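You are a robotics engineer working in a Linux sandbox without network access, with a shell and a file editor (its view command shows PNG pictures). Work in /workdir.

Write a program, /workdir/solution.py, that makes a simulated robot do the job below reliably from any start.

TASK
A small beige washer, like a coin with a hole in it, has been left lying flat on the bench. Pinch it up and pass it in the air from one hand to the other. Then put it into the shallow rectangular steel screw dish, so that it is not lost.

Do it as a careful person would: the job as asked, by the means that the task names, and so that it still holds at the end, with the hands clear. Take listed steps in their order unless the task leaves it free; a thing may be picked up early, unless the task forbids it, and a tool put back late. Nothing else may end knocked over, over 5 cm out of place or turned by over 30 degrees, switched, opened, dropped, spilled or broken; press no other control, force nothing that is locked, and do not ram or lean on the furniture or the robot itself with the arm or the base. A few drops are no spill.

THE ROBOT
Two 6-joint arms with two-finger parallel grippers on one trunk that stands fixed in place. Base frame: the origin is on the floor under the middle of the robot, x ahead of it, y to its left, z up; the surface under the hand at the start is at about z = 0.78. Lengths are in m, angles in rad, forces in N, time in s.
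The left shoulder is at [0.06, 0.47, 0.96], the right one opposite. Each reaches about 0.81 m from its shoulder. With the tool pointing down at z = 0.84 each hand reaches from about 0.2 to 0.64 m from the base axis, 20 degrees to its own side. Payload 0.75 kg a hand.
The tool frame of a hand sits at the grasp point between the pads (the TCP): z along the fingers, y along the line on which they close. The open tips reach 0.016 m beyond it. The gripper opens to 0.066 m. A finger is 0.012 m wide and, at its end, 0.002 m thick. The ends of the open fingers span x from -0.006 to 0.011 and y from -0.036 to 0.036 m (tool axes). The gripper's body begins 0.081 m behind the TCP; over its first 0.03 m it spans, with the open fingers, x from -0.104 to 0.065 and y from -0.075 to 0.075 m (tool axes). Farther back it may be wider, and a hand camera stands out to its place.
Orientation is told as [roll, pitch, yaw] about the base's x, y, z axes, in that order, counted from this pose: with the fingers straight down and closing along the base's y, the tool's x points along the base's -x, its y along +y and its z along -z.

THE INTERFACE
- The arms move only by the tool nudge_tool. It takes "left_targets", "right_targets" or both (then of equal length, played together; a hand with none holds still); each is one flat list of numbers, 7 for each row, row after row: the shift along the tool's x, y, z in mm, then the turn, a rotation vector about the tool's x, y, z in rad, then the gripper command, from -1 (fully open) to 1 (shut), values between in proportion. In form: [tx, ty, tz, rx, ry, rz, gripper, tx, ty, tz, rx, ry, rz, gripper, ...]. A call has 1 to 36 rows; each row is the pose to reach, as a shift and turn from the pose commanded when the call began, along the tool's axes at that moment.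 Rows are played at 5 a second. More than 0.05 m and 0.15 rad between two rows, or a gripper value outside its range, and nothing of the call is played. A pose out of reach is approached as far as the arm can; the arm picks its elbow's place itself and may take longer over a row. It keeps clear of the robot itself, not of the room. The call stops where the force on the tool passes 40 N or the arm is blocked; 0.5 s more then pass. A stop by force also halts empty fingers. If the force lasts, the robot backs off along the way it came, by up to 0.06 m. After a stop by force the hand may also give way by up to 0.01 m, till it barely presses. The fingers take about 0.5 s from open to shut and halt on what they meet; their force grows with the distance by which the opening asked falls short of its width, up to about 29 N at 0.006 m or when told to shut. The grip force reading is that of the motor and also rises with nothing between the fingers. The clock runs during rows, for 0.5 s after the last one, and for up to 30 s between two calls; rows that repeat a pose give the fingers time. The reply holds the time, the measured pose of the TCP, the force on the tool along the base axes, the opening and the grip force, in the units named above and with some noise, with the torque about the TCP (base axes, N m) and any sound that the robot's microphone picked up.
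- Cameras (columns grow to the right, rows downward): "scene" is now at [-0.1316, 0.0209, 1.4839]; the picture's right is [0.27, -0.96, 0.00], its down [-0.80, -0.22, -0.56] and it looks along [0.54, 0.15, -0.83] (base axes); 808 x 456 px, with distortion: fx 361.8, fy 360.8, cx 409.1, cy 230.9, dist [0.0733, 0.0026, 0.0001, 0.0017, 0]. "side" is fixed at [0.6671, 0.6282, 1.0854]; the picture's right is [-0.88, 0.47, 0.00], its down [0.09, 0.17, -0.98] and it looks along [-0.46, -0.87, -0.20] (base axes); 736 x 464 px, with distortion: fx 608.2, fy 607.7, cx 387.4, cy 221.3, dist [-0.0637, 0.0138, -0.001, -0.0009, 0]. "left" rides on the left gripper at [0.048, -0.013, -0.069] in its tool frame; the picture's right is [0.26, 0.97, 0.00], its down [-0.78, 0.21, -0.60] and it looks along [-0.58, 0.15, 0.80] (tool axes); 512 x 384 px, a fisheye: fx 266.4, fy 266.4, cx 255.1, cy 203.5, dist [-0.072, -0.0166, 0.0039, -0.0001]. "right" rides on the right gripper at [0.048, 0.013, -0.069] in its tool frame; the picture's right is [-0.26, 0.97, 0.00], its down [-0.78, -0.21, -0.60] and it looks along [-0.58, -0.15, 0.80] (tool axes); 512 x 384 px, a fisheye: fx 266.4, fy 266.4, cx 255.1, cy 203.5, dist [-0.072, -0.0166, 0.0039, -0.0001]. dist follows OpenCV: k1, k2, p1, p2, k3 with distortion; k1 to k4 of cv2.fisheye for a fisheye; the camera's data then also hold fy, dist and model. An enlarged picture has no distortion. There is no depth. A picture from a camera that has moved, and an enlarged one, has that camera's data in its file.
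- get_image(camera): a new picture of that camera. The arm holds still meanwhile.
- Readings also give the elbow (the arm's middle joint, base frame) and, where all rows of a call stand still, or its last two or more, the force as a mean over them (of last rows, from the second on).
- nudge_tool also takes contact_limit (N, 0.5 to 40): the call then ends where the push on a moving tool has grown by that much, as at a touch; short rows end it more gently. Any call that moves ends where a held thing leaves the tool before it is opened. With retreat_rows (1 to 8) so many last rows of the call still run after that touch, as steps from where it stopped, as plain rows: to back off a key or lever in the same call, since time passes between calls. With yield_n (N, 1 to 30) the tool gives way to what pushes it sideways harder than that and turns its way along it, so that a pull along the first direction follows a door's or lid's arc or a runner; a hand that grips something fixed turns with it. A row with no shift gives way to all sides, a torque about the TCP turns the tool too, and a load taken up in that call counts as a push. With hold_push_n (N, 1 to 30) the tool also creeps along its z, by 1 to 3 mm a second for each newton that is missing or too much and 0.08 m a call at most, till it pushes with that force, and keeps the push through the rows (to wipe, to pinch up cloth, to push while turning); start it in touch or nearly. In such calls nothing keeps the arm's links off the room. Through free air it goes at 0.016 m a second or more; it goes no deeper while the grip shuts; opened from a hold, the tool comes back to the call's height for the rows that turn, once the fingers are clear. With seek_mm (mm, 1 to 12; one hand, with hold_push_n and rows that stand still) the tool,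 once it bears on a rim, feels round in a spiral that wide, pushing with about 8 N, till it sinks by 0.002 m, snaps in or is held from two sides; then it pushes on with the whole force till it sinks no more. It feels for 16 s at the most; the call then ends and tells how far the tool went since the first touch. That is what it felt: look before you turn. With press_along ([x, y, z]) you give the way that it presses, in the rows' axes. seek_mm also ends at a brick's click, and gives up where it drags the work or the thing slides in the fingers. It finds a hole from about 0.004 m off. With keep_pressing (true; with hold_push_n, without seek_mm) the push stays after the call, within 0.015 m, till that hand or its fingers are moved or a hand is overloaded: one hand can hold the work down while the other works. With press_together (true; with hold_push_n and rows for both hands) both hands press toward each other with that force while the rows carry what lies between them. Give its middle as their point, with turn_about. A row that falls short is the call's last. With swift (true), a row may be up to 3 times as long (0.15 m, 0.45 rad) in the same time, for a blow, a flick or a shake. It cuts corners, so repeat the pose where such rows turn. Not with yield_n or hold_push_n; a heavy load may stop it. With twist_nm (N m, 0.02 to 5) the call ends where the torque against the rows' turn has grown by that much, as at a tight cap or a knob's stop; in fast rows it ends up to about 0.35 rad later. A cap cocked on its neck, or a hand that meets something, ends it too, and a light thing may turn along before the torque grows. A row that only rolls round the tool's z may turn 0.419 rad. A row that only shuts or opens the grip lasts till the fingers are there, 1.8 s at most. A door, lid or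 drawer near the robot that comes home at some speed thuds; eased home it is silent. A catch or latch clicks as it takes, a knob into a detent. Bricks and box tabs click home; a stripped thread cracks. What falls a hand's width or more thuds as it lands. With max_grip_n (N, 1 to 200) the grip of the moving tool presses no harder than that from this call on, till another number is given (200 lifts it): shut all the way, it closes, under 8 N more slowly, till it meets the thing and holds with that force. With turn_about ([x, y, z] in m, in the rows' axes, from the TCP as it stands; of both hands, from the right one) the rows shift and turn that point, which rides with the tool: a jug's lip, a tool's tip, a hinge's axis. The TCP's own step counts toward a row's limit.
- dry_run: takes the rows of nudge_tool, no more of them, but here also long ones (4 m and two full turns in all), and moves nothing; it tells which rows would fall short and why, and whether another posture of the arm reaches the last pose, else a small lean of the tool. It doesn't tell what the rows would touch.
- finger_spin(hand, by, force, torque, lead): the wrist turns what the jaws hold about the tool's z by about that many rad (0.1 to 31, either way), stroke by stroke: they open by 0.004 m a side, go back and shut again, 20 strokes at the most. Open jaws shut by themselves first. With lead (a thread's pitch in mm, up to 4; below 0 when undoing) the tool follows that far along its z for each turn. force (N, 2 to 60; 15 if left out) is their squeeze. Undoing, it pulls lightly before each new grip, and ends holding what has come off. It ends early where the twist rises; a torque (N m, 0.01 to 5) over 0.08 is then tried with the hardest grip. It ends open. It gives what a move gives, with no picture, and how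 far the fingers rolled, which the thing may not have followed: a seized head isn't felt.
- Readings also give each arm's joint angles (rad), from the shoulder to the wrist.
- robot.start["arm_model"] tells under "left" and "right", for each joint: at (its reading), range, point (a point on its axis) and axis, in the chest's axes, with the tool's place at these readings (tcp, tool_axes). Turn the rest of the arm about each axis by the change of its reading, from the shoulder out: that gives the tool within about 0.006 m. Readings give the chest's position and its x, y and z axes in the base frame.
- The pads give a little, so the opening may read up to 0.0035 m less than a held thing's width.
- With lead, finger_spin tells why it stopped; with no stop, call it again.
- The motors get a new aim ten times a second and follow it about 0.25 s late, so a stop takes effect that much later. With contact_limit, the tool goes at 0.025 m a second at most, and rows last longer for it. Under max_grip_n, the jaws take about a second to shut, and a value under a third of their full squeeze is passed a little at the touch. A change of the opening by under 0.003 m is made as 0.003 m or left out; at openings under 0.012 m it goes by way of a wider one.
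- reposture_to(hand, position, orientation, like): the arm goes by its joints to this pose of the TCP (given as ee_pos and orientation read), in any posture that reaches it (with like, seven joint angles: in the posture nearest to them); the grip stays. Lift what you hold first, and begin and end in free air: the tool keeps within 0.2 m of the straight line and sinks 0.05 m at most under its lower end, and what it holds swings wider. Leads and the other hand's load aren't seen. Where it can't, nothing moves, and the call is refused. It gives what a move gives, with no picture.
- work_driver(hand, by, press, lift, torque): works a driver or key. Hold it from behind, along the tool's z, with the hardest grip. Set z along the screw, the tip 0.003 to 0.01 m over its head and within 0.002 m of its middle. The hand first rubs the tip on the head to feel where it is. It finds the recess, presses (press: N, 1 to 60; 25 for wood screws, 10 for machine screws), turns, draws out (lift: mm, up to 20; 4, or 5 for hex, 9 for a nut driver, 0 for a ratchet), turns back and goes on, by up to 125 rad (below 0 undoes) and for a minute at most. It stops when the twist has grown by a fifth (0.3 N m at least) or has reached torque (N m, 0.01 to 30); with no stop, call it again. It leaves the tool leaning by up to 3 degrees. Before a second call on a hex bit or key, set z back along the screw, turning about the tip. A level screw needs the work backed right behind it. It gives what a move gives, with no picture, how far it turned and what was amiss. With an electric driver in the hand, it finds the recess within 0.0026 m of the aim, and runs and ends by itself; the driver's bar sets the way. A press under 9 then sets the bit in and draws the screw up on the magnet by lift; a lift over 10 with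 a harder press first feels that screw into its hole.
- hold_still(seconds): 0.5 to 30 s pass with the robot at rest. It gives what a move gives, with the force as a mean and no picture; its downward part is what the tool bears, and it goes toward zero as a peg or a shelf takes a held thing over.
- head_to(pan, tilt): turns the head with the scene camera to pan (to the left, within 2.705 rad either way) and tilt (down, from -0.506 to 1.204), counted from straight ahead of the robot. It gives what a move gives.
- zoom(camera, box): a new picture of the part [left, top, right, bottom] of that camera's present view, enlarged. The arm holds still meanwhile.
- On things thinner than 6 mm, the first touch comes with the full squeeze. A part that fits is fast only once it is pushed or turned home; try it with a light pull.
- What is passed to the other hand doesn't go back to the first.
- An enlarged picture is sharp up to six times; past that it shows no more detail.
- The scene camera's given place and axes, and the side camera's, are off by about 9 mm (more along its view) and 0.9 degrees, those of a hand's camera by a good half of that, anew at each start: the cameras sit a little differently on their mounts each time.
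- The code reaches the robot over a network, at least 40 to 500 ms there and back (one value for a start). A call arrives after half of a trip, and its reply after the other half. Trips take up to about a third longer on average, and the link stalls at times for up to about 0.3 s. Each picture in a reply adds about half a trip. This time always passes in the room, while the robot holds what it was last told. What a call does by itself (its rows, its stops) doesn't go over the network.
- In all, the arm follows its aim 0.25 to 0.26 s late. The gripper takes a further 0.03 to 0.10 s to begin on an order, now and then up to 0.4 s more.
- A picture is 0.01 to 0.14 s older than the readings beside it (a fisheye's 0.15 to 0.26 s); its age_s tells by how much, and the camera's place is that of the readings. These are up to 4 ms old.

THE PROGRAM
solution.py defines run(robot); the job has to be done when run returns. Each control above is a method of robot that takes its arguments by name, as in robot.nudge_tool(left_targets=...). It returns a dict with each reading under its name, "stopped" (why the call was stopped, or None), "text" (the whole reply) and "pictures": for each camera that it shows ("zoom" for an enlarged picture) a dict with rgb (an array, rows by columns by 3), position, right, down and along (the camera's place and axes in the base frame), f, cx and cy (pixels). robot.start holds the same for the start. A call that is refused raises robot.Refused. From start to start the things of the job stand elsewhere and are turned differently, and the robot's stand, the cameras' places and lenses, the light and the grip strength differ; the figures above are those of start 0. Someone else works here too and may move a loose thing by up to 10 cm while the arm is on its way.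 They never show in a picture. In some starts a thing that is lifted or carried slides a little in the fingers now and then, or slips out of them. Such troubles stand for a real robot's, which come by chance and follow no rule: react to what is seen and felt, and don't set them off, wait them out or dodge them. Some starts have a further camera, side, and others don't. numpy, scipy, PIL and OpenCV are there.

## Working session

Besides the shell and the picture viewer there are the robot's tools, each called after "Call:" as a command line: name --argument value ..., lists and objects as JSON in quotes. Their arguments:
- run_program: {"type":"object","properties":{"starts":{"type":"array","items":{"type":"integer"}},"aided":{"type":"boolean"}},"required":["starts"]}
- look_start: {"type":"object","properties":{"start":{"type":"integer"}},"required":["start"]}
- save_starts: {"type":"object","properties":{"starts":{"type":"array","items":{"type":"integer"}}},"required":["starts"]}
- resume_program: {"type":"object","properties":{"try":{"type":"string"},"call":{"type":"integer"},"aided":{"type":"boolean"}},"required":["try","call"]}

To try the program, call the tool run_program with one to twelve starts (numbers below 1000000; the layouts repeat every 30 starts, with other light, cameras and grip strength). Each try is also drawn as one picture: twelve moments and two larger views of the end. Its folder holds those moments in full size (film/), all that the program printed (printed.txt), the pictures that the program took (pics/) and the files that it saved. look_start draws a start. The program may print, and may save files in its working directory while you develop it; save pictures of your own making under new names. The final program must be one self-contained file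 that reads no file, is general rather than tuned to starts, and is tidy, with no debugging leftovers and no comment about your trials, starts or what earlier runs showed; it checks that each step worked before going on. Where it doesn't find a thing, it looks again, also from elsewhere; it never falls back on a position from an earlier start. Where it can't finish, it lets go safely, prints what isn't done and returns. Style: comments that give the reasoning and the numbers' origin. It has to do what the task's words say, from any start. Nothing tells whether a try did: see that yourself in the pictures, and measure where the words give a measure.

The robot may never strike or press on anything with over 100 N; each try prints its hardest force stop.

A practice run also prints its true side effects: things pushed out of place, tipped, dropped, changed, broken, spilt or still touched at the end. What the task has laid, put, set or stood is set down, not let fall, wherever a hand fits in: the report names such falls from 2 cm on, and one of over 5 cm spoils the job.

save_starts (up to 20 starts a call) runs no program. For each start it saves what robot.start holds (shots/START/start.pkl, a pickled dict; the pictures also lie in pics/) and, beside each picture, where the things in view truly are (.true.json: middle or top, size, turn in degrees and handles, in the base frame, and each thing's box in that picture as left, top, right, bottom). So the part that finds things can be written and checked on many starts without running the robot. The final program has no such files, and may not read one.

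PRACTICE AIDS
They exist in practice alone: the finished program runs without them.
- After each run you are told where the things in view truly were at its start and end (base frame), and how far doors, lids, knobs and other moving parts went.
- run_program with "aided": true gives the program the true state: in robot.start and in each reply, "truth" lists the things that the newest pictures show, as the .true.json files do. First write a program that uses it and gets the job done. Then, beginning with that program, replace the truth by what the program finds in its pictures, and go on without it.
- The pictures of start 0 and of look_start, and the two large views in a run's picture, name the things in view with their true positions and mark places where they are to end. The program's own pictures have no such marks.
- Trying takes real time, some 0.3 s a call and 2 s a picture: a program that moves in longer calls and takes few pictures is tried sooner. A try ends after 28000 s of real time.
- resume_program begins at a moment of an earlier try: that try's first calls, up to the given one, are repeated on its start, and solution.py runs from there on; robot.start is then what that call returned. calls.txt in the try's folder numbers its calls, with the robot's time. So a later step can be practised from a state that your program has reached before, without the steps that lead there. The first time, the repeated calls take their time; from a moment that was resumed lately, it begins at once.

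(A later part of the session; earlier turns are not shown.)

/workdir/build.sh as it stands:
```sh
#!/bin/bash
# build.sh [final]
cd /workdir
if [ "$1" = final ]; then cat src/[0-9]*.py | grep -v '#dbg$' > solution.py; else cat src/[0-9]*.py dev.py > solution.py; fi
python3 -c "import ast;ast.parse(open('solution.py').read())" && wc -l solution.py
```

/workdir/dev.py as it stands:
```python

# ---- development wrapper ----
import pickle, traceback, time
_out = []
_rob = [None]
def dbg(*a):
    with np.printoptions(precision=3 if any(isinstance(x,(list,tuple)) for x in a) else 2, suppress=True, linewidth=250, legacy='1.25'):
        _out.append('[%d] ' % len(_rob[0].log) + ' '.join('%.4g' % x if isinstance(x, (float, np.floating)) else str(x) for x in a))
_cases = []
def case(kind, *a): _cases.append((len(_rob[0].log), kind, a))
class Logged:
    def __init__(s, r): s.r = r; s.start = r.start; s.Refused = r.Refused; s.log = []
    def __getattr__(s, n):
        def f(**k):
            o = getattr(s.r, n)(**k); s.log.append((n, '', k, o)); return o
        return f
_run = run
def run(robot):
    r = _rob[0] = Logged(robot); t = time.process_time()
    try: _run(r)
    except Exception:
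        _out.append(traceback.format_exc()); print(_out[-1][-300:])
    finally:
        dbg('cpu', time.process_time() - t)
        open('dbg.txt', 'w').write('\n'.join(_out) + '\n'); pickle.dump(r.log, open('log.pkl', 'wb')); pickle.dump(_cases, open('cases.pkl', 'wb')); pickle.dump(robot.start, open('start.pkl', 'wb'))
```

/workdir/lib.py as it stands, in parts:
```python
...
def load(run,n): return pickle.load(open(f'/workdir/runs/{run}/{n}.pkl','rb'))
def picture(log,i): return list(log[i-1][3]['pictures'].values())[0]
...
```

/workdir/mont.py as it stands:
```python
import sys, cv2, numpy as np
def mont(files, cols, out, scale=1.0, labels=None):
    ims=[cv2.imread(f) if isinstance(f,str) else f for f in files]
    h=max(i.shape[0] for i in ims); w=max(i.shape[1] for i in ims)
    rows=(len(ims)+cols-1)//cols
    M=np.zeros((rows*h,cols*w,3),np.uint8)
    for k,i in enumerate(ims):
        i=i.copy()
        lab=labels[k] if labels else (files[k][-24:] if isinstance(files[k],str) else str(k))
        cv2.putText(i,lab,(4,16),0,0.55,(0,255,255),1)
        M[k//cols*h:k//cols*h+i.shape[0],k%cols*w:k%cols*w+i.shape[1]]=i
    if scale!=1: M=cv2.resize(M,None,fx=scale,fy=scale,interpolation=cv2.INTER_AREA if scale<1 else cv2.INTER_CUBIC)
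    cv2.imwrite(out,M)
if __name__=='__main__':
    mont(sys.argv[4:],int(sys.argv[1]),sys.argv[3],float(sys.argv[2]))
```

```bash
cd /workdir; ./build.sh; cat brief.sh; cat lib.py | head -60
```

```text
1533 solution.py
#!/bin/bash
# brief.sh RUNPREFIX : one or two lines per start
for d in runs/$1*; do echo "== $d"; python3 - "$d" <<'P'
import sys,re
out=[];last=None
for l in open(sys.argv[1]+'/dbg.txt'):
    l=re.sub(r'(\.\d)\d+',r'\1',l.replace('array','')) if not re.search('lifted|taken|dish|survey',l) else l
    l=re.sub(r'\s+',' ',l).strip()
    m=re.match(r'\[(\d+)\] (.*)',l)
    if not m: out.append(l[:150]); continue
    n,t=m.groups()
    if t.startswith('landed'): out.append(n+':L'+re.search(r'\[.*\]',t)[0]+t.split('lean')[1])
    elif t.startswith('meeting miss'): out.append(n+':M'+t[13:])
    elif t.startswith('meeting'): pass
    elif t.startswith('held'):
        v=re.findall(r'\[([^\]]*)\]',t)
        if not v: out.append(n+':heldNone')
        elif max(abs(float(x)) for x in v[2].split(','))>1.6: out.append(n+':SLID['+v[2]+']')
    elif t.startswith('dish2'): out.append('d%.2f'%float(t.split()[1]))
    elif t.startswith('dish '): out.append('D%.2f'%float(t.split()[1]))
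    elif t.startswith('down at'): out.append('down%.0f'%float(t.split()[-1]))
    elif t.startswith('survey'): out.append(n+':S'+'/'.join('%.2f'%float(x) for x in re.findall(r'\((\d\.\d+),',t)[:2])+' '+'%.2f'%float(re.search(r'\)\] (\S+)',t)[1]))
    elif re.match('SETBACK|STOP|retake|SHORT',t): out.append(n+':'+t[:70])
print(' '.join(out))
P
done
import pickle,time,sys,glob,os
VERB=[False]
def dbg(*a):
    if VERB[0]: print(*a)
def case(*a): pass
for f in sorted(glob.glob('/workdir/src/[0-9]*.py')): exec(compile(open(f).read(),f,'exec'))
from mont import mont
np.set_printoptions(linewidth=220,suppress=True,precision=2)
def load(run,n): return pickle.load(open(f'/workdir/runs/{run}/{n}.pkl','rb'))
def picture(log,i): return list(log[i-1][3]['pictures'].values())[0]
def overlay(v,size=320):
    D=DEBUG; c=D['pose'][0]; u=v.project(c); k=int(14*MM*v.focal[0]/np.linalg.norm(c-v.position)); s=size/(2*k)
    im=cv2.getRectSubPix(np.ascontiguousarray(v.picture['rgb'][...,::-1]),(2*k,2*k),(float(u[0]),float(u[1]))); im=cv2.resize(im,(size,size))
    for rr,m in zip(D['rays'],D['mis']):
        for p,e in zip(v.project(v.position+rr),m): cv2.circle(im,tuple(int(a) for a in np.round((p-u+k)*s-0.5)),1,(0,255,0) if abs(e)<0.12e-3 else (0,0,255),-1)
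    return im
def dish_overlay(v,r):
    im=np.ascontiguousarray(v.picture['rgb'][...,::-1]).copy(); A=frame(UP,heading(r[2]))
    a=np.radians(np.arange(0,360,3)); d=heading(a); lo,hi=np.zeros(len(a)),np.full(len(a),0.08)
    for _ in range(20):
        m=(lo+hi)/2; o=off_rim(d*m[:,None])>0; hi=np.where(o,m,hi); lo=np.where(o,lo,m)
    for p in v.project(r[1]+(d*lo[:,None])@A.T): cv2.circle(im,tuple(int(x) for x in np.round(np.clip(p,-9,2000))),1,(0,0,255),-1)
    return im
```

Call:
run_program --starts '[51,52,53,54,55,56]'

```text
start 51: the program ran to its end; ended at 169 s after 75 calls; force stops 0; side effects: none; picture: runs/025_start51/film.png
truly, at the start (base frame, m): washer middle [0.382, 0.078, 0.781], turned 97.0 degrees; screw dish top [0.49, 0.0, 0.783], turned -90.0 degrees; fan rotor middle [0.397, -0.26, 0.885], turned to -0.0 degrees (shut 0.0, open 360.0); black test lead middle [0.349, 0.189, 0.789]; fume fan middle [0.4, -0.26, 0.867], turned -90.0 degrees; fume fan switch middle [0.359, -0.215, 0.802], turned to -12.0 degrees (shut -12.0, open 12.0); scorched fuse middle [0.321, -0.13, 0.783], turned -60.0 degrees; battery middle [0.3, -0.062, 0.787], turned 5.0 degrees; red test lead middle [0.317, 0.319, 0.793]; red meter plug middle [0.351, 0.359, 0.812], turned -84.0 degrees; black meter plug middle [0.338, 0.358, 0.812], turned -84.0 degrees; fork terminal middle [0.46, 0.292, 0.785], turned -90.0 degrees; black test probe middle [0.511, 0.26, 0.785], turned -148.0 degrees; battery middle [0.3, 0.012, 0.787], turned -10.0 degrees; multimeter dial middle [0.381, 0.388, 0.81], turned to 0.0 degrees (shut 0.0, open 324.0); multimeter middle [0.386, 0.389, 0.794], turned -84.0 degrees
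truly, at the end (base frame, m): washer middle [0.492, 0.011, 0.785], turned -27.0 degrees; screw dish top [0.49, 0.0, 0.783], turned -90.0 degrees; fan rotor middle [0.397, -0.26, 0.885], turned to -0.0 degrees (shut 0.0, open 360.0); black meter plug middle [0.338, 0.358, 0.812], turned -84.0 degrees; fume fan middle [0.4, -0.26, 0.867], turned -90.0 degrees; fume fan plug middle [0.44, -0.403, 0.88], turned 180.0 degrees; red meter plug middle [0.351, 0.359, 0.812], turned -84.0 degrees; red test lead middle [0.317, 0.319, 0.793]; fume fan switch middle [0.359, -0.215, 0.802], turned to -12.0 degrees (shut -12.0, open 12.0); multimeter dial middle [0.381, 0.388, 0.81], turned to 0.0 degrees (shut 0.0, open 324.0); black test lead middle [0.349, 0.189, 0.789]; red test probe middle [0.391, 0.435, 0.81], turned -91.0 degrees; multimeter middle [0.386, 0.389, 0.794], turned -84.0 degrees; fume fan cord middle [0.429, -0.37, 0.802]; scorched fuse middle [0.321, -0.13, 0.783], turned -60.0 degrees; fork terminal middle [0.46, 0.292, 0.785], turned -90.0 degrees
truly, parts that move: fan rotor turns from 0 (shut) to 360 (open) degrees: -0 at the start, -0 to -0 on the way, -0 at the end; fume fan switch turns from -12 (shut) to 12 (open) degrees: -12 at the start, -12 to -12 on the way, -12 at the end; multimeter dial turns from 0 (shut) to 324 (open) degrees: 0 at the start, 0 to 0 on the way, 0 at the end; bench power supply switch turns from -12 (shut) to 12 (open) degrees: -12 at the start, -12 to -12 on the way, -12 at the end; voltage dial turns from 0 (shut) to 270 (open) degrees: 0 at the start, 0 to 0 on the way, 0 at the end; soldering station switch turns from -12 (shut) to 12 (open) degrees: -12 at the start, -12 to -12 on the way, -12 at the end
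Done: the washer was passed from hand to hand and lies in the dish.

start 52: the program ran to its end; ended at 181 s after 78 calls; force stops 0; side effects: none; picture: runs/025_start52/film.png
truly, at the start (base frame, m): washer middle [0.37, 0.05, 0.781], turned -24.0 degrees; screw dish top [0.49, 0.0, 0.783], turned -90.0 degrees; fan rotor middle [0.397, -0.26, 0.885], turned to -0.0 degrees (shut 0.0, open 360.0); black test lead middle [0.349, 0.189, 0.789]; fume fan middle [0.4, -0.26, 0.867], turned -90.0 degrees; fume fan switch middle [0.359, -0.215, 0.802], turned to -12.0 degrees (shut -12.0, open 12.0); scorched fuse middle [0.321, -0.13, 0.783], turned -60.0 degrees; battery middle [0.3, -0.062, 0.787], turned 5.0 degrees; fork terminal middle [0.46, 0.292, 0.785], turned -90.0 degrees; black test probe middle [0.511, 0.26, 0.785], turned -148.0 degrees; red test lead middle [0.317, 0.319, 0.793]; red meter plug middle [0.351, 0.359, 0.812], turned -84.0 degrees; black meter plug middle [0.338, 0.358, 0.812], turned -84.0 degrees; multimeter dial middle [0.381, 0.388, 0.81], turned to 0.0 degrees (shut 0.0, open 324.0); battery middle [0.3, 0.012, 0.787], turned -10.0 degrees; multimeter middle [0.386, 0.389, 0.794], turned -84.0 degrees
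truly, at the end (base frame, m): washer middle [0.494, 0.007, 0.785], turned 151.0 degrees; screw dish top [0.49, 0.0, 0.783], turned -90.0 degrees; fan rotor middle [0.397, -0.26, 0.885], turned to -0.0 degrees (shut 0.0, open 360.0); black meter plug middle [0.338, 0.358, 0.812], turned -84.0 degrees; red meter plug middle [0.351, 0.359, 0.812], turned -84.0 degrees; fume fan plug middle [0.44, -0.403, 0.88], turned -180.0 degrees; fume fan middle [0.4, -0.26, 0.867], turned -90.0 degrees; red test lead middle [0.317, 0.319, 0.793]; multimeter dial middle [0.381, 0.388, 0.81], turned to 0.0 degrees (shut 0.0, open 324.0); fume fan switch middle [0.359, -0.215, 0.802], turned to -12.0 degrees (shut -12.0, open 12.0); black test lead middle [0.349, 0.189, 0.789]; red test probe middle [0.391, 0.435, 0.81], turned -91.0 degrees; multimeter middle [0.386, 0.389, 0.794], turned -84.0 degrees; fume fan cord middle [0.429, -0.37, 0.802]; scorched fuse middle [0.321, -0.13, 0.783], turned -60.0 degrees; fork terminal middle [0.46, 0.292, 0.785], turned -90.0 degrees
truly, parts that move: fan rotor turns from 0 (shut) to 360 (open) degrees: -0 at the start, -0 to -0 on the way, -0 at the end; fume fan switch turns from -12 (shut) to 12 (open) degrees: -12 at the start, -12 to -12 on the way, -12 at the end; multimeter dial turns from 0 (shut) to 324 (open) degrees: 0 at the start, 0 to 0 on the way, 0 at the end; bench power supply switch turns from -12 (shut) to 12 (open) degrees: -12 at the start, -12 to -12 on the way, -12 at the end; voltage dial turns from 0 (shut) to 270 (open) degrees: 0 at the start, 0 to 0 on the way, 0 at the end; soldering station switch turns from -12 (shut) to 12 (open) degrees: -12 at the start, -12 to -12 on the way, -12 at the end
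Done: the washer was passed from hand to hand and lies in the dish.

start 53: the program ran to its end; ended at 169 s after 97 calls; force stops 0; side effects: none; picture: runs/025_start53/film.png
truly, at the start (base frame, m): washer middle [0.323, -0.076, 0.781], turned 16.0 degrees; screw dish top [0.49, -0.05, 0.783], turned -90.0 degrees; fan rotor middle [0.397, -0.31, 0.885], turned to -0.0 degrees (shut 0.0, open 360.0); black test lead middle [0.349, 0.139, 0.789]; fume fan middle [0.4, -0.31, 0.867], turned -90.0 degrees; red test lead middle [0.317, 0.269, 0.793]; fume fan switch middle [0.359, -0.265, 0.802], turned to -12.0 degrees (shut -12.0, open 12.0); battery middle [0.3, -0.038, 0.787], turned -10.0 degrees; black meter plug middle [0.338, 0.308, 0.812], turned -84.0 degrees; red meter plug middle [0.351, 0.309, 0.812], turned -84.0 degrees; fork terminal middle [0.46, 0.242, 0.785], turned -90.0 degrees; scorched fuse middle [0.321, -0.18, 0.783], turned -60.0 degrees; black test probe middle [0.511, 0.21, 0.785], turned -148.0 degrees; multimeter dial middle [0.381, 0.338, 0.81], turned to 0.0 degrees (shut 0.0, open 324.0); battery middle [0.3, -0.112, 0.787], turned 5.0 degrees; multimeter middle [0.386, 0.339, 0.794], turned -84.0 degrees
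truly, at the end (base frame, m): washer middle [0.488, -0.064, 0.785], turned -90.0 degrees; screw dish top [0.489, -0.051, 0.783], turned -90.0 degrees; fan rotor middle [0.397, -0.31, 0.885], turned to -0.0 degrees (shut 0.0, open 360.0); black meter plug middle [0.338, 0.308, 0.812], turned -84.0 degrees; red meter plug middle [0.351, 0.309, 0.812], turned -84.0 degrees; fume fan middle [0.4, -0.31, 0.867], turned -90.0 degrees; red test lead middle [0.317, 0.269, 0.793]; multimeter dial middle [0.381, 0.338, 0.81], turned to 0.0 degrees (shut 0.0, open 324.0); fume fan plug middle [0.44, -0.453, 0.88], turned 180.0 degrees; fume fan switch middle [0.359, -0.265, 0.802], turned to -12.0 degrees (shut -12.0, open 12.0); red test probe middle [0.391, 0.385, 0.81], turned -91.0 degrees; multimeter middle [0.386, 0.339, 0.794], turned -84.0 degrees; scorched fuse middle [0.321, -0.18, 0.783], turned -60.0 degrees; black test lead middle [0.349, 0.139, 0.789]; fume fan cord middle [0.429, -0.42, 0.802]; battery middle [0.3, -0.112, 0.787], turned 5.0 degrees
truly, parts that move: fan rotor turns from 0 (shut) to 360 (open) degrees: -0 at the start, -0 to -0 on the way, -0 at the end; fume fan switch turns from -12 (shut) to 12 (open) degrees: -12 at the start, -12 to -12 on the way, -12 at the end; multimeter dial turns from 0 (shut) to 324 (open) degrees: 0 at the start, 0 to 0 on the way, 0 at the end; bench power supply switch turns from -12 (shut) to 12 (open) degrees: -12 at the start, -12 to -12 on the way, -12 at the end; voltage dial turns from 0 (shut) to 270 (open) degrees: 0 at the start, 0 to 0 on the way, 0 at the end; soldering station switch turns from -12 (shut) to 12 (open) degrees: -12 at the start, -12 to -12 on the way, -12 at the end
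Setback: the fingers shut on nothing, or on more than the washer.
Done: the washer was passed from hand to hand and lies in the dish.

start 54: the program ran to its end; ended at 158 s after 78 calls; force stops 0; side effects: none; picture: runs/025_start54/film.png
truly, at the start (base frame, m): washer middle [0.383, 0.023, 0.781], turned 86.0 degrees; screw dish top [0.49, 0.0, 0.783], turned -90.0 degrees; fan rotor middle [0.397, -0.26, 0.885], turned to -0.0 degrees (shut 0.0, open 360.0); scorched fuse middle [0.321, -0.13, 0.783], turned -60.0 degrees; fume fan switch middle [0.359, -0.215, 0.802], turned to -12.0 degrees (shut -12.0, open 12.0); battery middle [0.3, -0.062, 0.787], turned 5.0 degrees; black test lead middle [0.349, 0.189, 0.789]; fume fan middle [0.4, -0.26, 0.867], turned -90.0 degrees; battery middle [0.3, 0.012, 0.787], turned -10.0 degrees; red test lead middle [0.317, 0.319, 0.793]; screw dish middle [0.49, 0.0, 0.787], turned -90.0 degrees; black meter plug middle [0.338, 0.358, 0.812], turned -84.0 degrees; black test probe middle [0.511, 0.26, 0.785], turned -148.0 degrees; red meter plug middle [0.351, 0.359, 0.812], turned -84.0 degrees; fork terminal middle [0.46, 0.292, 0.785], turned -90.0 degrees; bench power supply switch middle [0.564, -0.224, 0.814], turned to -12.0 degrees (shut -12.0, open 12.0)
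truly, at the end (base frame, m): washer middle [0.493, 0.006, 0.785], turned 4.0 degrees; screw dish top [0.491, -0.001, 0.783], turned -90.0 degrees; fan rotor middle [0.397, -0.26, 0.885], turned to -0.0 degrees (shut 0.0, open 360.0); black meter plug middle [0.338, 0.358, 0.812], turned -84.0 degrees; red meter plug middle [0.351, 0.359, 0.812], turned -84.0 degrees; fume fan middle [0.4, -0.26, 0.867], turned -90.0 degrees; fume fan plug middle [0.44, -0.403, 0.88], turned -180.0 degrees; red test lead middle [0.317, 0.319, 0.793]; multimeter dial middle [0.381, 0.388, 0.81], turned to 0.0 degrees (shut 0.0, open 324.0); fume fan switch middle [0.359, -0.215, 0.802], turned to -12.0 degrees (shut -12.0, open 12.0); black test lead middle [0.349, 0.189, 0.789]; red test probe middle [0.391, 0.435, 0.81], turned -91.0 degrees; multimeter middle [0.386, 0.389, 0.794], turned -84.0 degrees; fume fan cord middle [0.429, -0.37, 0.802]; scorched fuse middle [0.321, -0.13, 0.783], turned -60.0 degrees; fork terminal middle [0.46, 0.292, 0.785], turned -90.0 degrees
truly, parts that move: fan rotor turns from 0 (shut) to 360 (open) degrees: -0 at the start, -0 to -0 on the way, -0 at the end; fume fan switch turns from -12 (shut) to 12 (open) degrees: -12 at the start, -12 to -12 on the way, -12 at the end; bench power supply switch turns from -12 (shut) to 12 (open) degrees: -12 at the start, -12 to -12 on the way, -12 at the end; voltage dial turns from 0 (shut) to 270 (open) degrees: 0 at the start, 0 to 0 on the way, 0 at the end; multimeter dial turns from 0 (shut) to 324 (open) degrees: 0 at the start, 0 to 0 on the way, 0 at the end; soldering station switch turns from -12 (shut) to 12 (open) degrees: -12 at the start, -12 to -12 on the way, -12 at the end
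Done: the washer was passed from hand to hand and lies in the dish.

start 55: the program ran to its end; ended at 183 s after 100 calls; force stops 0; side effects: none; picture: runs/025_start55/film.png
truly, at the start (base frame, m): washer middle [0.513, 0.08, 0.781], turned -99.0 degrees; screw dish top [0.54, 0.0, 0.783], turned -90.0 degrees; fan rotor middle [0.447, -0.26, 0.885], turned to -0.0 degrees (shut 0.0, open 360.0); scorched fuse middle [0.371, -0.13, 0.783], turned -60.0 degrees; battery middle [0.35, -0.062, 0.787], turned 5.0 degrees; fume fan switch middle [0.409, -0.215, 0.802], turned to -12.0 degrees (shut -12.0, open 12.0); fume fan middle [0.45, -0.26, 0.867], turned -90.0 degrees; black test lead middle [0.399, 0.189, 0.789]; black meter plug middle [0.388, 0.358, 0.812], turned -84.0 degrees; red meter plug middle [0.401, 0.359, 0.812], turned -84.0 degrees; battery middle [0.35, 0.012, 0.787], turned -10.0 degrees; red test lead middle [0.367, 0.319, 0.793]; multimeter dial middle [0.431, 0.388, 0.81], turned to 0.0 degrees (shut 0.0, open 324.0); fork terminal middle [0.51, 0.292, 0.785], turned -90.0 degrees; multimeter middle [0.436, 0.389, 0.794], turned -84.0 degrees; black test probe middle [0.561, 0.26, 0.785], turned -148.0 degrees
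truly, at the end (base frame, m): washer middle [0.545, 0.006, 0.785], turned -31.0 degrees; screw dish top [0.539, 0.001, 0.783], turned -90.0 degrees; fan rotor middle [0.447, -0.26, 0.885], turned to -0.0 degrees (shut 0.0, open 360.0); black meter plug middle [0.388, 0.358, 0.812], turned -84.0 degrees; red meter plug middle [0.401, 0.359, 0.812], turned -84.0 degrees; red test lead middle [0.367, 0.319, 0.793]; fume fan middle [0.45, -0.26, 0.867], turned -90.0 degrees; fume fan plug middle [0.49, -0.403, 0.88], turned 180.0 degrees; fume fan switch middle [0.409, -0.215, 0.802], turned to -12.0 degrees (shut -12.0, open 12.0); multimeter dial middle [0.431, 0.388, 0.81], turned to 0.0 degrees (shut 0.0, open 324.0); black test lead middle [0.399, 0.189, 0.789]; red test probe middle [0.441, 0.435, 0.81], turned -91.0 degrees; multimeter middle [0.436, 0.389, 0.794], turned -84.0 degrees; scorched fuse middle [0.371, -0.13, 0.783], turned -60.0 degrees; fume fan cord middle [0.479, -0.37, 0.802]; battery middle [0.35, -0.062, 0.787], turned 5.0 degrees
truly, parts that move: fan rotor turns from 0 (shut) to 360 (open) degrees: -0 at the start, -0 to -0 on the way, -0 at the end; fume fan switch turns from -12 (shut) to 12 (open) degrees: -12 at the start, -12 to -12 on the way, -12 at the end; multimeter dial turns from 0 (shut) to 324 (open) degrees: 0 at the start, 0 to 0 on the way, 0 at the end; bench power supply switch turns from -12 (shut) to 12 (open) degrees: -12 at the start, -12 to -12 on the way, -12 at the end; lighter lever slides from 0 (shut) to 3 (open) mm: -0 at the start, -0 to -0 on the way, -0 at the end; voltage dial turns from 0 (shut) to 270 (open) degrees: 0 at the start, 0 to 0 on the way, 0 at the end; soldering station switch turns from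 -12 (shut) to 12 (open) degrees: -12 at the start, -12 to -12 on the way, -12 at the end; temperature dial turns from 0 (shut) to 270 (open) degrees: 0 at the start, 0 to 0 on the way, 0 at the end
Setback: the fingers shut on nothing, or on more than the washer.
Done: the washer was passed from hand to hand and lies in the dish.

start 56: the program ran to its end; ended at 140 s after 76 calls; force stops 0; side effects: none; picture: runs/025_start56/film.png
truly, at the start (base frame, m): washer middle [0.365, 0.063, 0.781], turned 44.0 degrees; screw dish top [0.44, 0.0, 0.783], turned -90.0 degrees; fan rotor middle [0.347, -0.26, 0.885], turned to -0.0 degrees (shut 0.0, open 360.0); fume fan middle [0.35, -0.26, 0.867], turned -90.0 degrees; fume fan switch middle [0.309, -0.215, 0.802], turned to -12.0 degrees (shut -12.0, open 12.0); scorched fuse middle [0.271, -0.13, 0.783], turned -60.0 degrees; black test lead middle [0.299, 0.189, 0.789]; battery middle [0.25, -0.062, 0.787], turned 5.0 degrees; battery middle [0.25, 0.012, 0.787], turned -10.0 degrees; bench power supply switch middle [0.514, -0.224, 0.814], turned to -12.0 degrees (shut -12.0, open 12.0); fume fan plug middle [0.39, -0.403, 0.88], turned 180.0 degrees; screw dish middle [0.44, 0.0, 0.787], turned -90.0 degrees; red test lead middle [0.267, 0.319, 0.793]; black test probe middle [0.461, 0.26, 0.785], turned -148.0 degrees; fork terminal middle [0.41, 0.292, 0.785], turned -90.0 degrees; red meter plug middle [0.301, 0.359, 0.812], turned -84.0 degrees
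truly, at the end (base frame, m): washer middle [0.453, 0.003, 0.785], turned 92.0 degrees; screw dish top [0.44, -0.001, 0.783], turned -90.0 degrees; fan rotor middle [0.347, -0.26, 0.885], turned to -0.0 degrees (shut 0.0, open 360.0); fume fan plug middle [0.39, -0.403, 0.88], turned 180.0 degrees; fume fan middle [0.35, -0.26, 0.867], turned -90.0 degrees; black meter plug middle [0.288, 0.358, 0.812], turned -84.0 degrees; red meter plug middle [0.301, 0.359, 0.812], turned -84.0 degrees; red test lead middle [0.267, 0.319, 0.793]; multimeter dial middle [0.331, 0.388, 0.81], turned to 0.0 degrees (shut 0.0, open 324.0); fume fan switch middle [0.309, -0.215, 0.802], turned to -12.0 degrees (shut -12.0, open 12.0); red test probe middle [0.341, 0.435, 0.81], turned -91.0 degrees; multimeter middle [0.336, 0.389, 0.794], turned -84.0 degrees; black test lead middle [0.299, 0.189, 0.789]; fume fan cord middle [0.379, -0.37, 0.802]; fork terminal middle [0.41, 0.292, 0.785], turned -90.0 degrees; scorched fuse middle [0.271, -0.13, 0.783], turned -60.0 degrees
truly, parts that move: fan rotor turns from 0 (shut) to 360 (open) degrees: -0 at the start, -0 to -0 on the way, -0 at the end; fume fan switch turns from -12 (shut) to 12 (open) degrees: -12 at the start, -12 to -12 on the way, -12 at the end; bench power supply switch turns from -12 (shut) to 12 (open) degrees: -12 at the start, -12 to -12 on the way, -12 at the end; multimeter dial turns from 0 (shut) to 324 (open) degrees: 0 at the start, 0 to 0 on the way, 0 at the end; voltage dial turns from 0 (shut) to 270 (open) degrees: 0 at the start, 0 to 0 on the way, 0 at the end; soldering station switch turns from -12 (shut) to 12 (open) degrees: -12 at the start, -12 to -12 on the way, -12 at the end
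Done: the washer was passed from hand to hand and lies in the dish.
```

```bash
cd /workdir; ./brief.sh 025; grep -h "meeting (\|way_down" runs/025_*/dbg.txt | cut -c1-220
```

```text
== runs/025_start51
5:S1.66/0.52 0.95 27:L[-0.4 -0.4 1.0] 0 47:M[ 0.7 -0.3 0.9] D0.91 d0.61 d0.56 down-35 d0.68
== runs/025_start52
5:S1.45/0.51 0.94 29:L[ 0.8 -0.2 0.8] 0 49:M[ 0.0 -1.0 0.4 ] D0.93 d0.69 d0.56 down-34 d0.76
== runs/025_start53
5:S1.69/0.57 0.85 27:L[-1.7 -1.0 0.6] -15 32:SETBACK the fingers shut on nothing, or on more than the washer 37:S1.68/0.78 0.85 48:L[-1.4 -0.1 1.1] 0 68:M[-3.0 -0.1 0.0] 70:M[ 0.3 0.6 -0.6] D0.69 d0.58 d0.52 down-30 d0.58
== runs/025_start54
5:S1.63/0.50 0.91 29:L[-2.0 0.3 1.1] -5 49:M[ 0.4 -1.2 0.3] D0.94 d0.65 d0.55 down-34 d0.71
== runs/025_start55
5:S1.27/0.47 0.87 29:L[-0.1 -1.0 0.4] -20 34:SETBACK the fingers shut on nothing, or on more than the washer 39:S1.35/0.78 0.87 49:L[-1.2 -1.7 0.2] -30 69:M[ 2.0 3.3 -0.4] 71:M[-1.9 -0.6 -1.3] 73:M[ 0.3 0.1 -1.8] D0.94 d0.66 d0.58 down-29 d0.62
== runs/025_start56
5:S1.58/0.57 0.82 26:L[-0.9 -0.2 1.0] 0 46:M[ 3.6 -0.7 0.1] 48:M[-0.8 -1.6 -0.9] D0.77 d0.58 d0.54 down-28 d0.63
[33]    meeting (2.5, array([0.384, 0.1  , 0.28 ]), -1, [0.379, 0.355, 0.489, 0.441])
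[33]   way_down left 7 [0.94 0.82 0.95 0.   1.37 1.71] [0.38 0.02 0.84] 1.207e-06
[55]   way_down right 7 [0.81 0.53 1.57 0.95 0.62 2.5 ] [0.38 0.02 0.89] 45.55
[35]    meeting (2.5, array([0.395, 0.08 , 0.28 ]), -1, [0.404, 0.379, 0.482, 0.436])
[35]   way_down left 7 [0.95 0.94 0.72 0.   1.48 1.69] [0.4  0.   0.85] 0
[57]   way_down right 7 [0.82 0.57 1.36 0.48 0.87 2.92] [0.4  0.   0.89] 30.25
[54]    meeting (2.3, array([0.367, 0.02 , 0.28 ]), -1, [0.426, 0.383, 0.4, 0.364])
[54]   way_down right 7 [0.97 0.78 1.04 0.   1.33 1.8 ] [ 0.37 -0.02  0.85] 0
[78]   way_down left 7 [0.85 0.48 1.65 0.99 0.55 2.5 ] [ 0.37 -0.02  0.89] 45.76
[35]    meeting (2.6, array([0.378, 0.08 , 0.28 ]), -1, [0.381, 0.351, 0.471, 0.424])
[35]   way_down left 7 [0.97 0.89 0.82 0.   1.43 1.76] [0.38 0.   0.84] 1.479e-06
[57]   way_down right 7 [0.85 0.54 1.41 0.45 0.86 2.94] [0.38 0.   0.89] 29.22
[55]    meeting (2.4, array([0.452, 0.04 , 0.28 ]), 1, [0.55, 0.555, 0.501, 0.464])
[55]   way_down left 7 [0.74 0.94 0.79 0.41 1.28 2.67] [0.45 0.   0.85] 24.17
[81]   way_down right 7 [0.81 0.9  0.67 0.18 1.39 1.6 ] [0.45 0.   0.89] 14.33
[32]    meeting (2.5, array([0.362, 0.08 , 0.28 ]), -1, [0.372, 0.344, 0.46, 0.412])
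[32]   way_down left 7 [1.   0.84 0.92 0.   1.39 1.75] [0.36 0.   0.84] 1.909e-06
[56]   way_down right 7 [0.81 0.45 1.69 1.   0.63 2.44] [0.36 0.   0.89] 45.03
```

View /workdir/runs/025_start53/film.png

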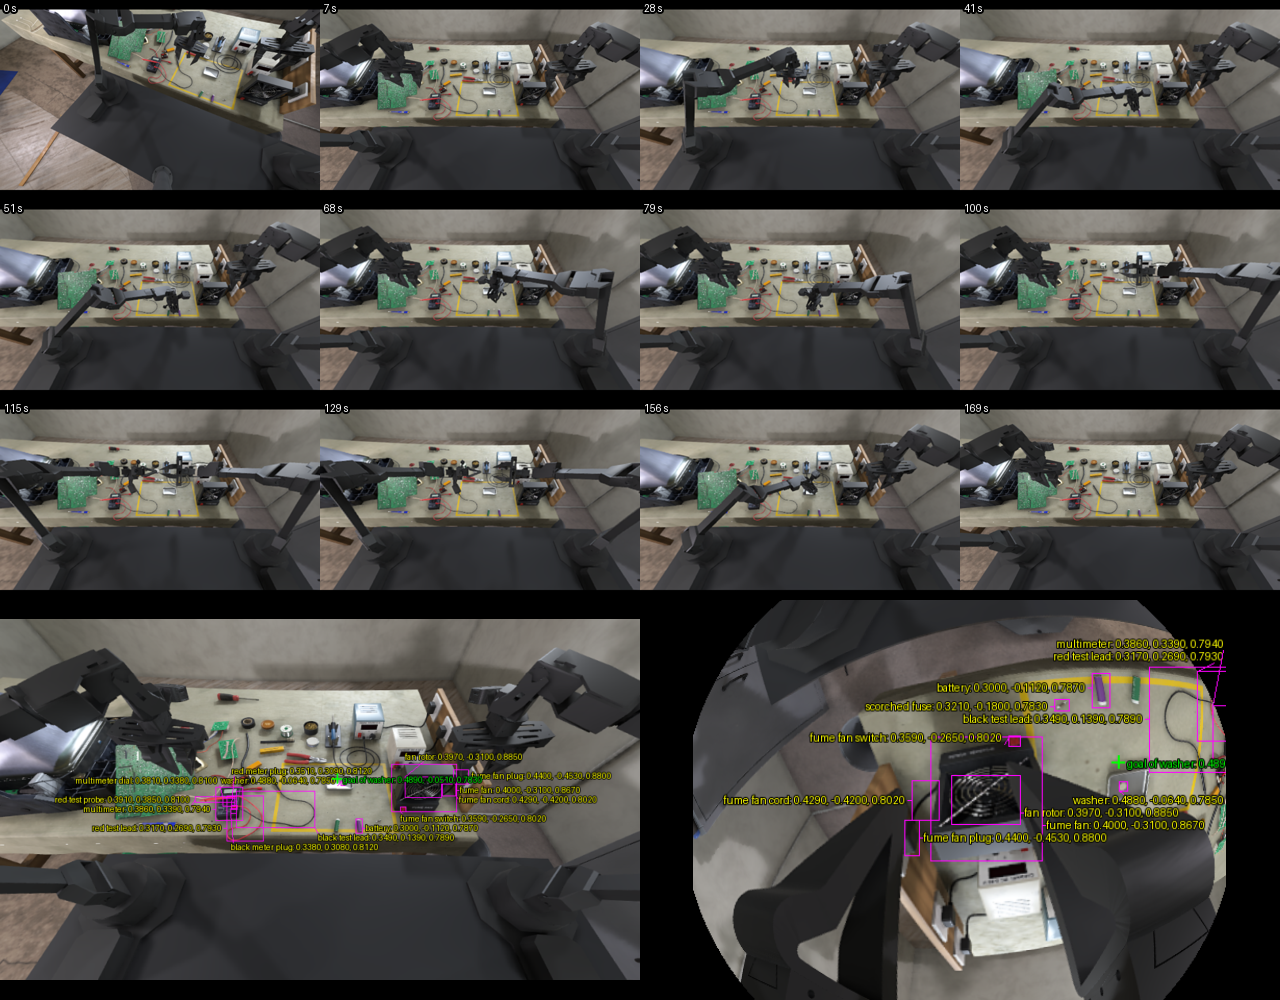

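```bash
cd /workdir; for s in 53 55; do grep -n "survey\|landed\|plans\|SETBACK" runs/025_start$s/dbg.txt | cut -c1-330; sed -n 24,40p runs/025_start$s/calls.txt | cut -c1-150; done; python3 - <<'E'
from lib import *
for s,r in ((53,range(25,35)),(55,range(27,37))):
    L=load(f'025_start{s}','log')
    for i in r: print(s,i+1,L[i][0],L[i][3].get('clock'),L[i][3].get('left_opening'),L[i][3].get('right_opening'),L[i][3].get('left_gripper_force'),L[i][3].get('right_gripper_force'), L[i][3].get('stopped'), [l for l in L[i][3]['text'].split('\n') if 'sound' in l or 'hear' in l])
E
```

```text
3:[5] survey [(1.6943967267480022, array([ 0.301, -0.082,  0.78 ]), True), (0.5726538348490766, array([0.592, 0.028, 0.78 ]), False), (0.5537644006408085, array([ 0.552, -0.07 ,  0.78 ]), False)] 0.8502 [466.5 -57.  794. ] 90
4:[5] plans [(0.371799358111653, 'left', array([285., -15.])), (0.7209555210634164, 'right', array([60.,  0.]))]
46:[27] landed miss [-1.7  -1.09  0.61] roll -0.5046 z 0.7864 lean -15
47:[32] SETBACK the fingers shut on nothing, or on more than the washer
51:[37] survey [(1.6823228180890728, array([ 0.308, -0.082,  0.78 ]), True), (0.78, array([ 0.304, -0.081,  0.78 ]), None), (0.78, array([ 0.503, -0.051,  0.78 ]), None)] 0.8473 [466.5 -57.  794. ] 90
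52:[37] plans [(0.9949428524052428, 'left', array([255., -20.])), (0.6929551205942007, 'right', array([60.,  0.]))]
84:[48] landed miss [-1.48 -0.18  1.13] roll -0.01398 z 0.7831 lean 0
24 40.6 s nudge_tool
25 42.4 s nudge_tool
26 44.4 s nudge_tool
27 44.4 s zoom
28 46.1 s nudge_tool
29 47.4 s nudge_tool
30 48.6 s nudge_tool
31 50.0 s nudge_tool
32 51.4 s nudge_tool
33 54.4 s nudge_tool
34 58.4 s nudge_tool
35 59.4 s head_to
36 59.5 s get_image
37 59.6 s zoom
38 63.7 s nudge_tool
39 68.0 s nudge_tool
40 68.1 s zoom
3:[5] survey [(1.2660941190054493, array([0.526, 0.056, 0.78 ]), True), (0.47499178007310516, array([0.363, 0.184, 0.78 ]), False), (0.47437877675646184, array([0.676, 0.033, 0.78 ]), False)] 0.8661 [552. -24. 794.] 91
4:[5] plans [(0.8345111461216963, 'left', array([315., -20.])), (16.546746524113203, 'right', array([ 45., -40.]))]
48:[29] landed miss [-0.13 -1.07  0.41] roll -0.7793 z 0.7805 lean -20
49:[34] SETBACK the fingers shut on nothing, or on more than the washer
53:[39] survey [(1.34665123578772, array([0.534, 0.043, 0.78 ]), True), (0.78, array([0.529, 0.042, 0.78 ]), None), (0.5000402891353022, array([0.676, 0.033, 0.78 ]), False)] 0.868 [552. -24. 794.] 91
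54:[39] plans [(3.320291915078831, 'left', array([285., -30.])), (17.64021122988294, 'right', array([ 60., -40.]))]
85:[49] landed miss [-1.25 -1.74  0.29] roll -0.2598 z 0.7788 lean -30
24 42.5 s nudge_tool
25 44.2 s nudge_tool
26 45.9 s nudge_tool
27 47.6 s nudge_tool
28 49.7 s nudge_tool
29 49.9 s zoom
30 51.8 s nudge_tool
31 53.3 s nudge_tool
32 54.8 s nudge_tool
33 56.2 s nudge_tool
34 58.2 s nudge_tool
35 61.5 s nudge_tool
36 65.1 s nudge_tool
37 66.3 s head_to
38 66.5 s get_image
39 66.7 s zoom
40 70.7 s nudge_tool
53 26 nudge_tool 44.4 0.0308 0.0311 0.2 0.0 None []
53 27 zoom None None None None None None []
53 28 nudge_tool 46.1 0.028 0.0311 0.1 0.0 None []
53 29 nudge_tool 47.4 0.0221 0.0311 0.1 0.0 None []
53 30 nudge_tool 48.6 0.0182 0.0311 0.5 0.1 None []
53 31 nudge_tool 50.0 0.0 0.0311 25.0 0.1 None []
53 32 nudge_tool 51.4 0.0308 0.0311 0.0 0.1 None []
53 33 nudge_tool 54.4 0.0311 0.0311 0.0 0.0 None []
53 34 nudge_tool 58.4 0.0311 0.0311 0.0 0.1 None []
53 35 head_to 59.4 0.0311 0.0311 0.0 0.1 None []
55 28 nudge_tool 49.7 0.031 0.031 0.1 0.1 None []
55 29 zoom None None None None None None []
55 30 nudge_tool 51.8 0.0281 0.031 0.2 0.0 None []
55 31 nudge_tool 53.3 0.0223 0.031 0.4 0.1 None []
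55 32 nudge_tool 54.8 0.0186 0.031 0.3 0.0 None []
55 33 nudge_tool 56.2 0.0 0.031 18.7 0.1 None []
55 34 nudge_tool 58.2 0.031 0.031 0.0 0.0 None []
55 35 nudge_tool 61.5 0.031 0.031 0.0 0.0 None []
55 36 nudge_tool 65.1 0.031 0.031 0.1 0.1 None []
55 37 head_to 66.3 0.031 0.031 0.0 0.1 None []
```

```bash
cd /workdir; grep -c "shut on nothing" runs/01[6-9]*/dbg.txt runs/02*/dbg.txt | grep -v ":0"; ls runs | grep -c "^01[6-9]\|^02"; python3 - <<'E'
from lib import *
ims=[];lab=[]
for s,r in ((53,(23,27,48)),(55,(25,29,49))):
    L=load(f'025_start{s}','log')
    for i in r:
        while L[i-1][0]!='zoom': i-=1
        im=picture(L,i)['rgb'][...,::-1]; ims.append(cv2.resize(np.ascontiguousarray(im),(400,400))); lab.append(f'{s} {i}')
mont(ims,3,'v/a.png',1,lab)
E
```

```text
runs/018_start5/dbg.txt:1
runs/025_start53/dbg.txt:1
runs/025_start55/dbg.txt:1
55
```

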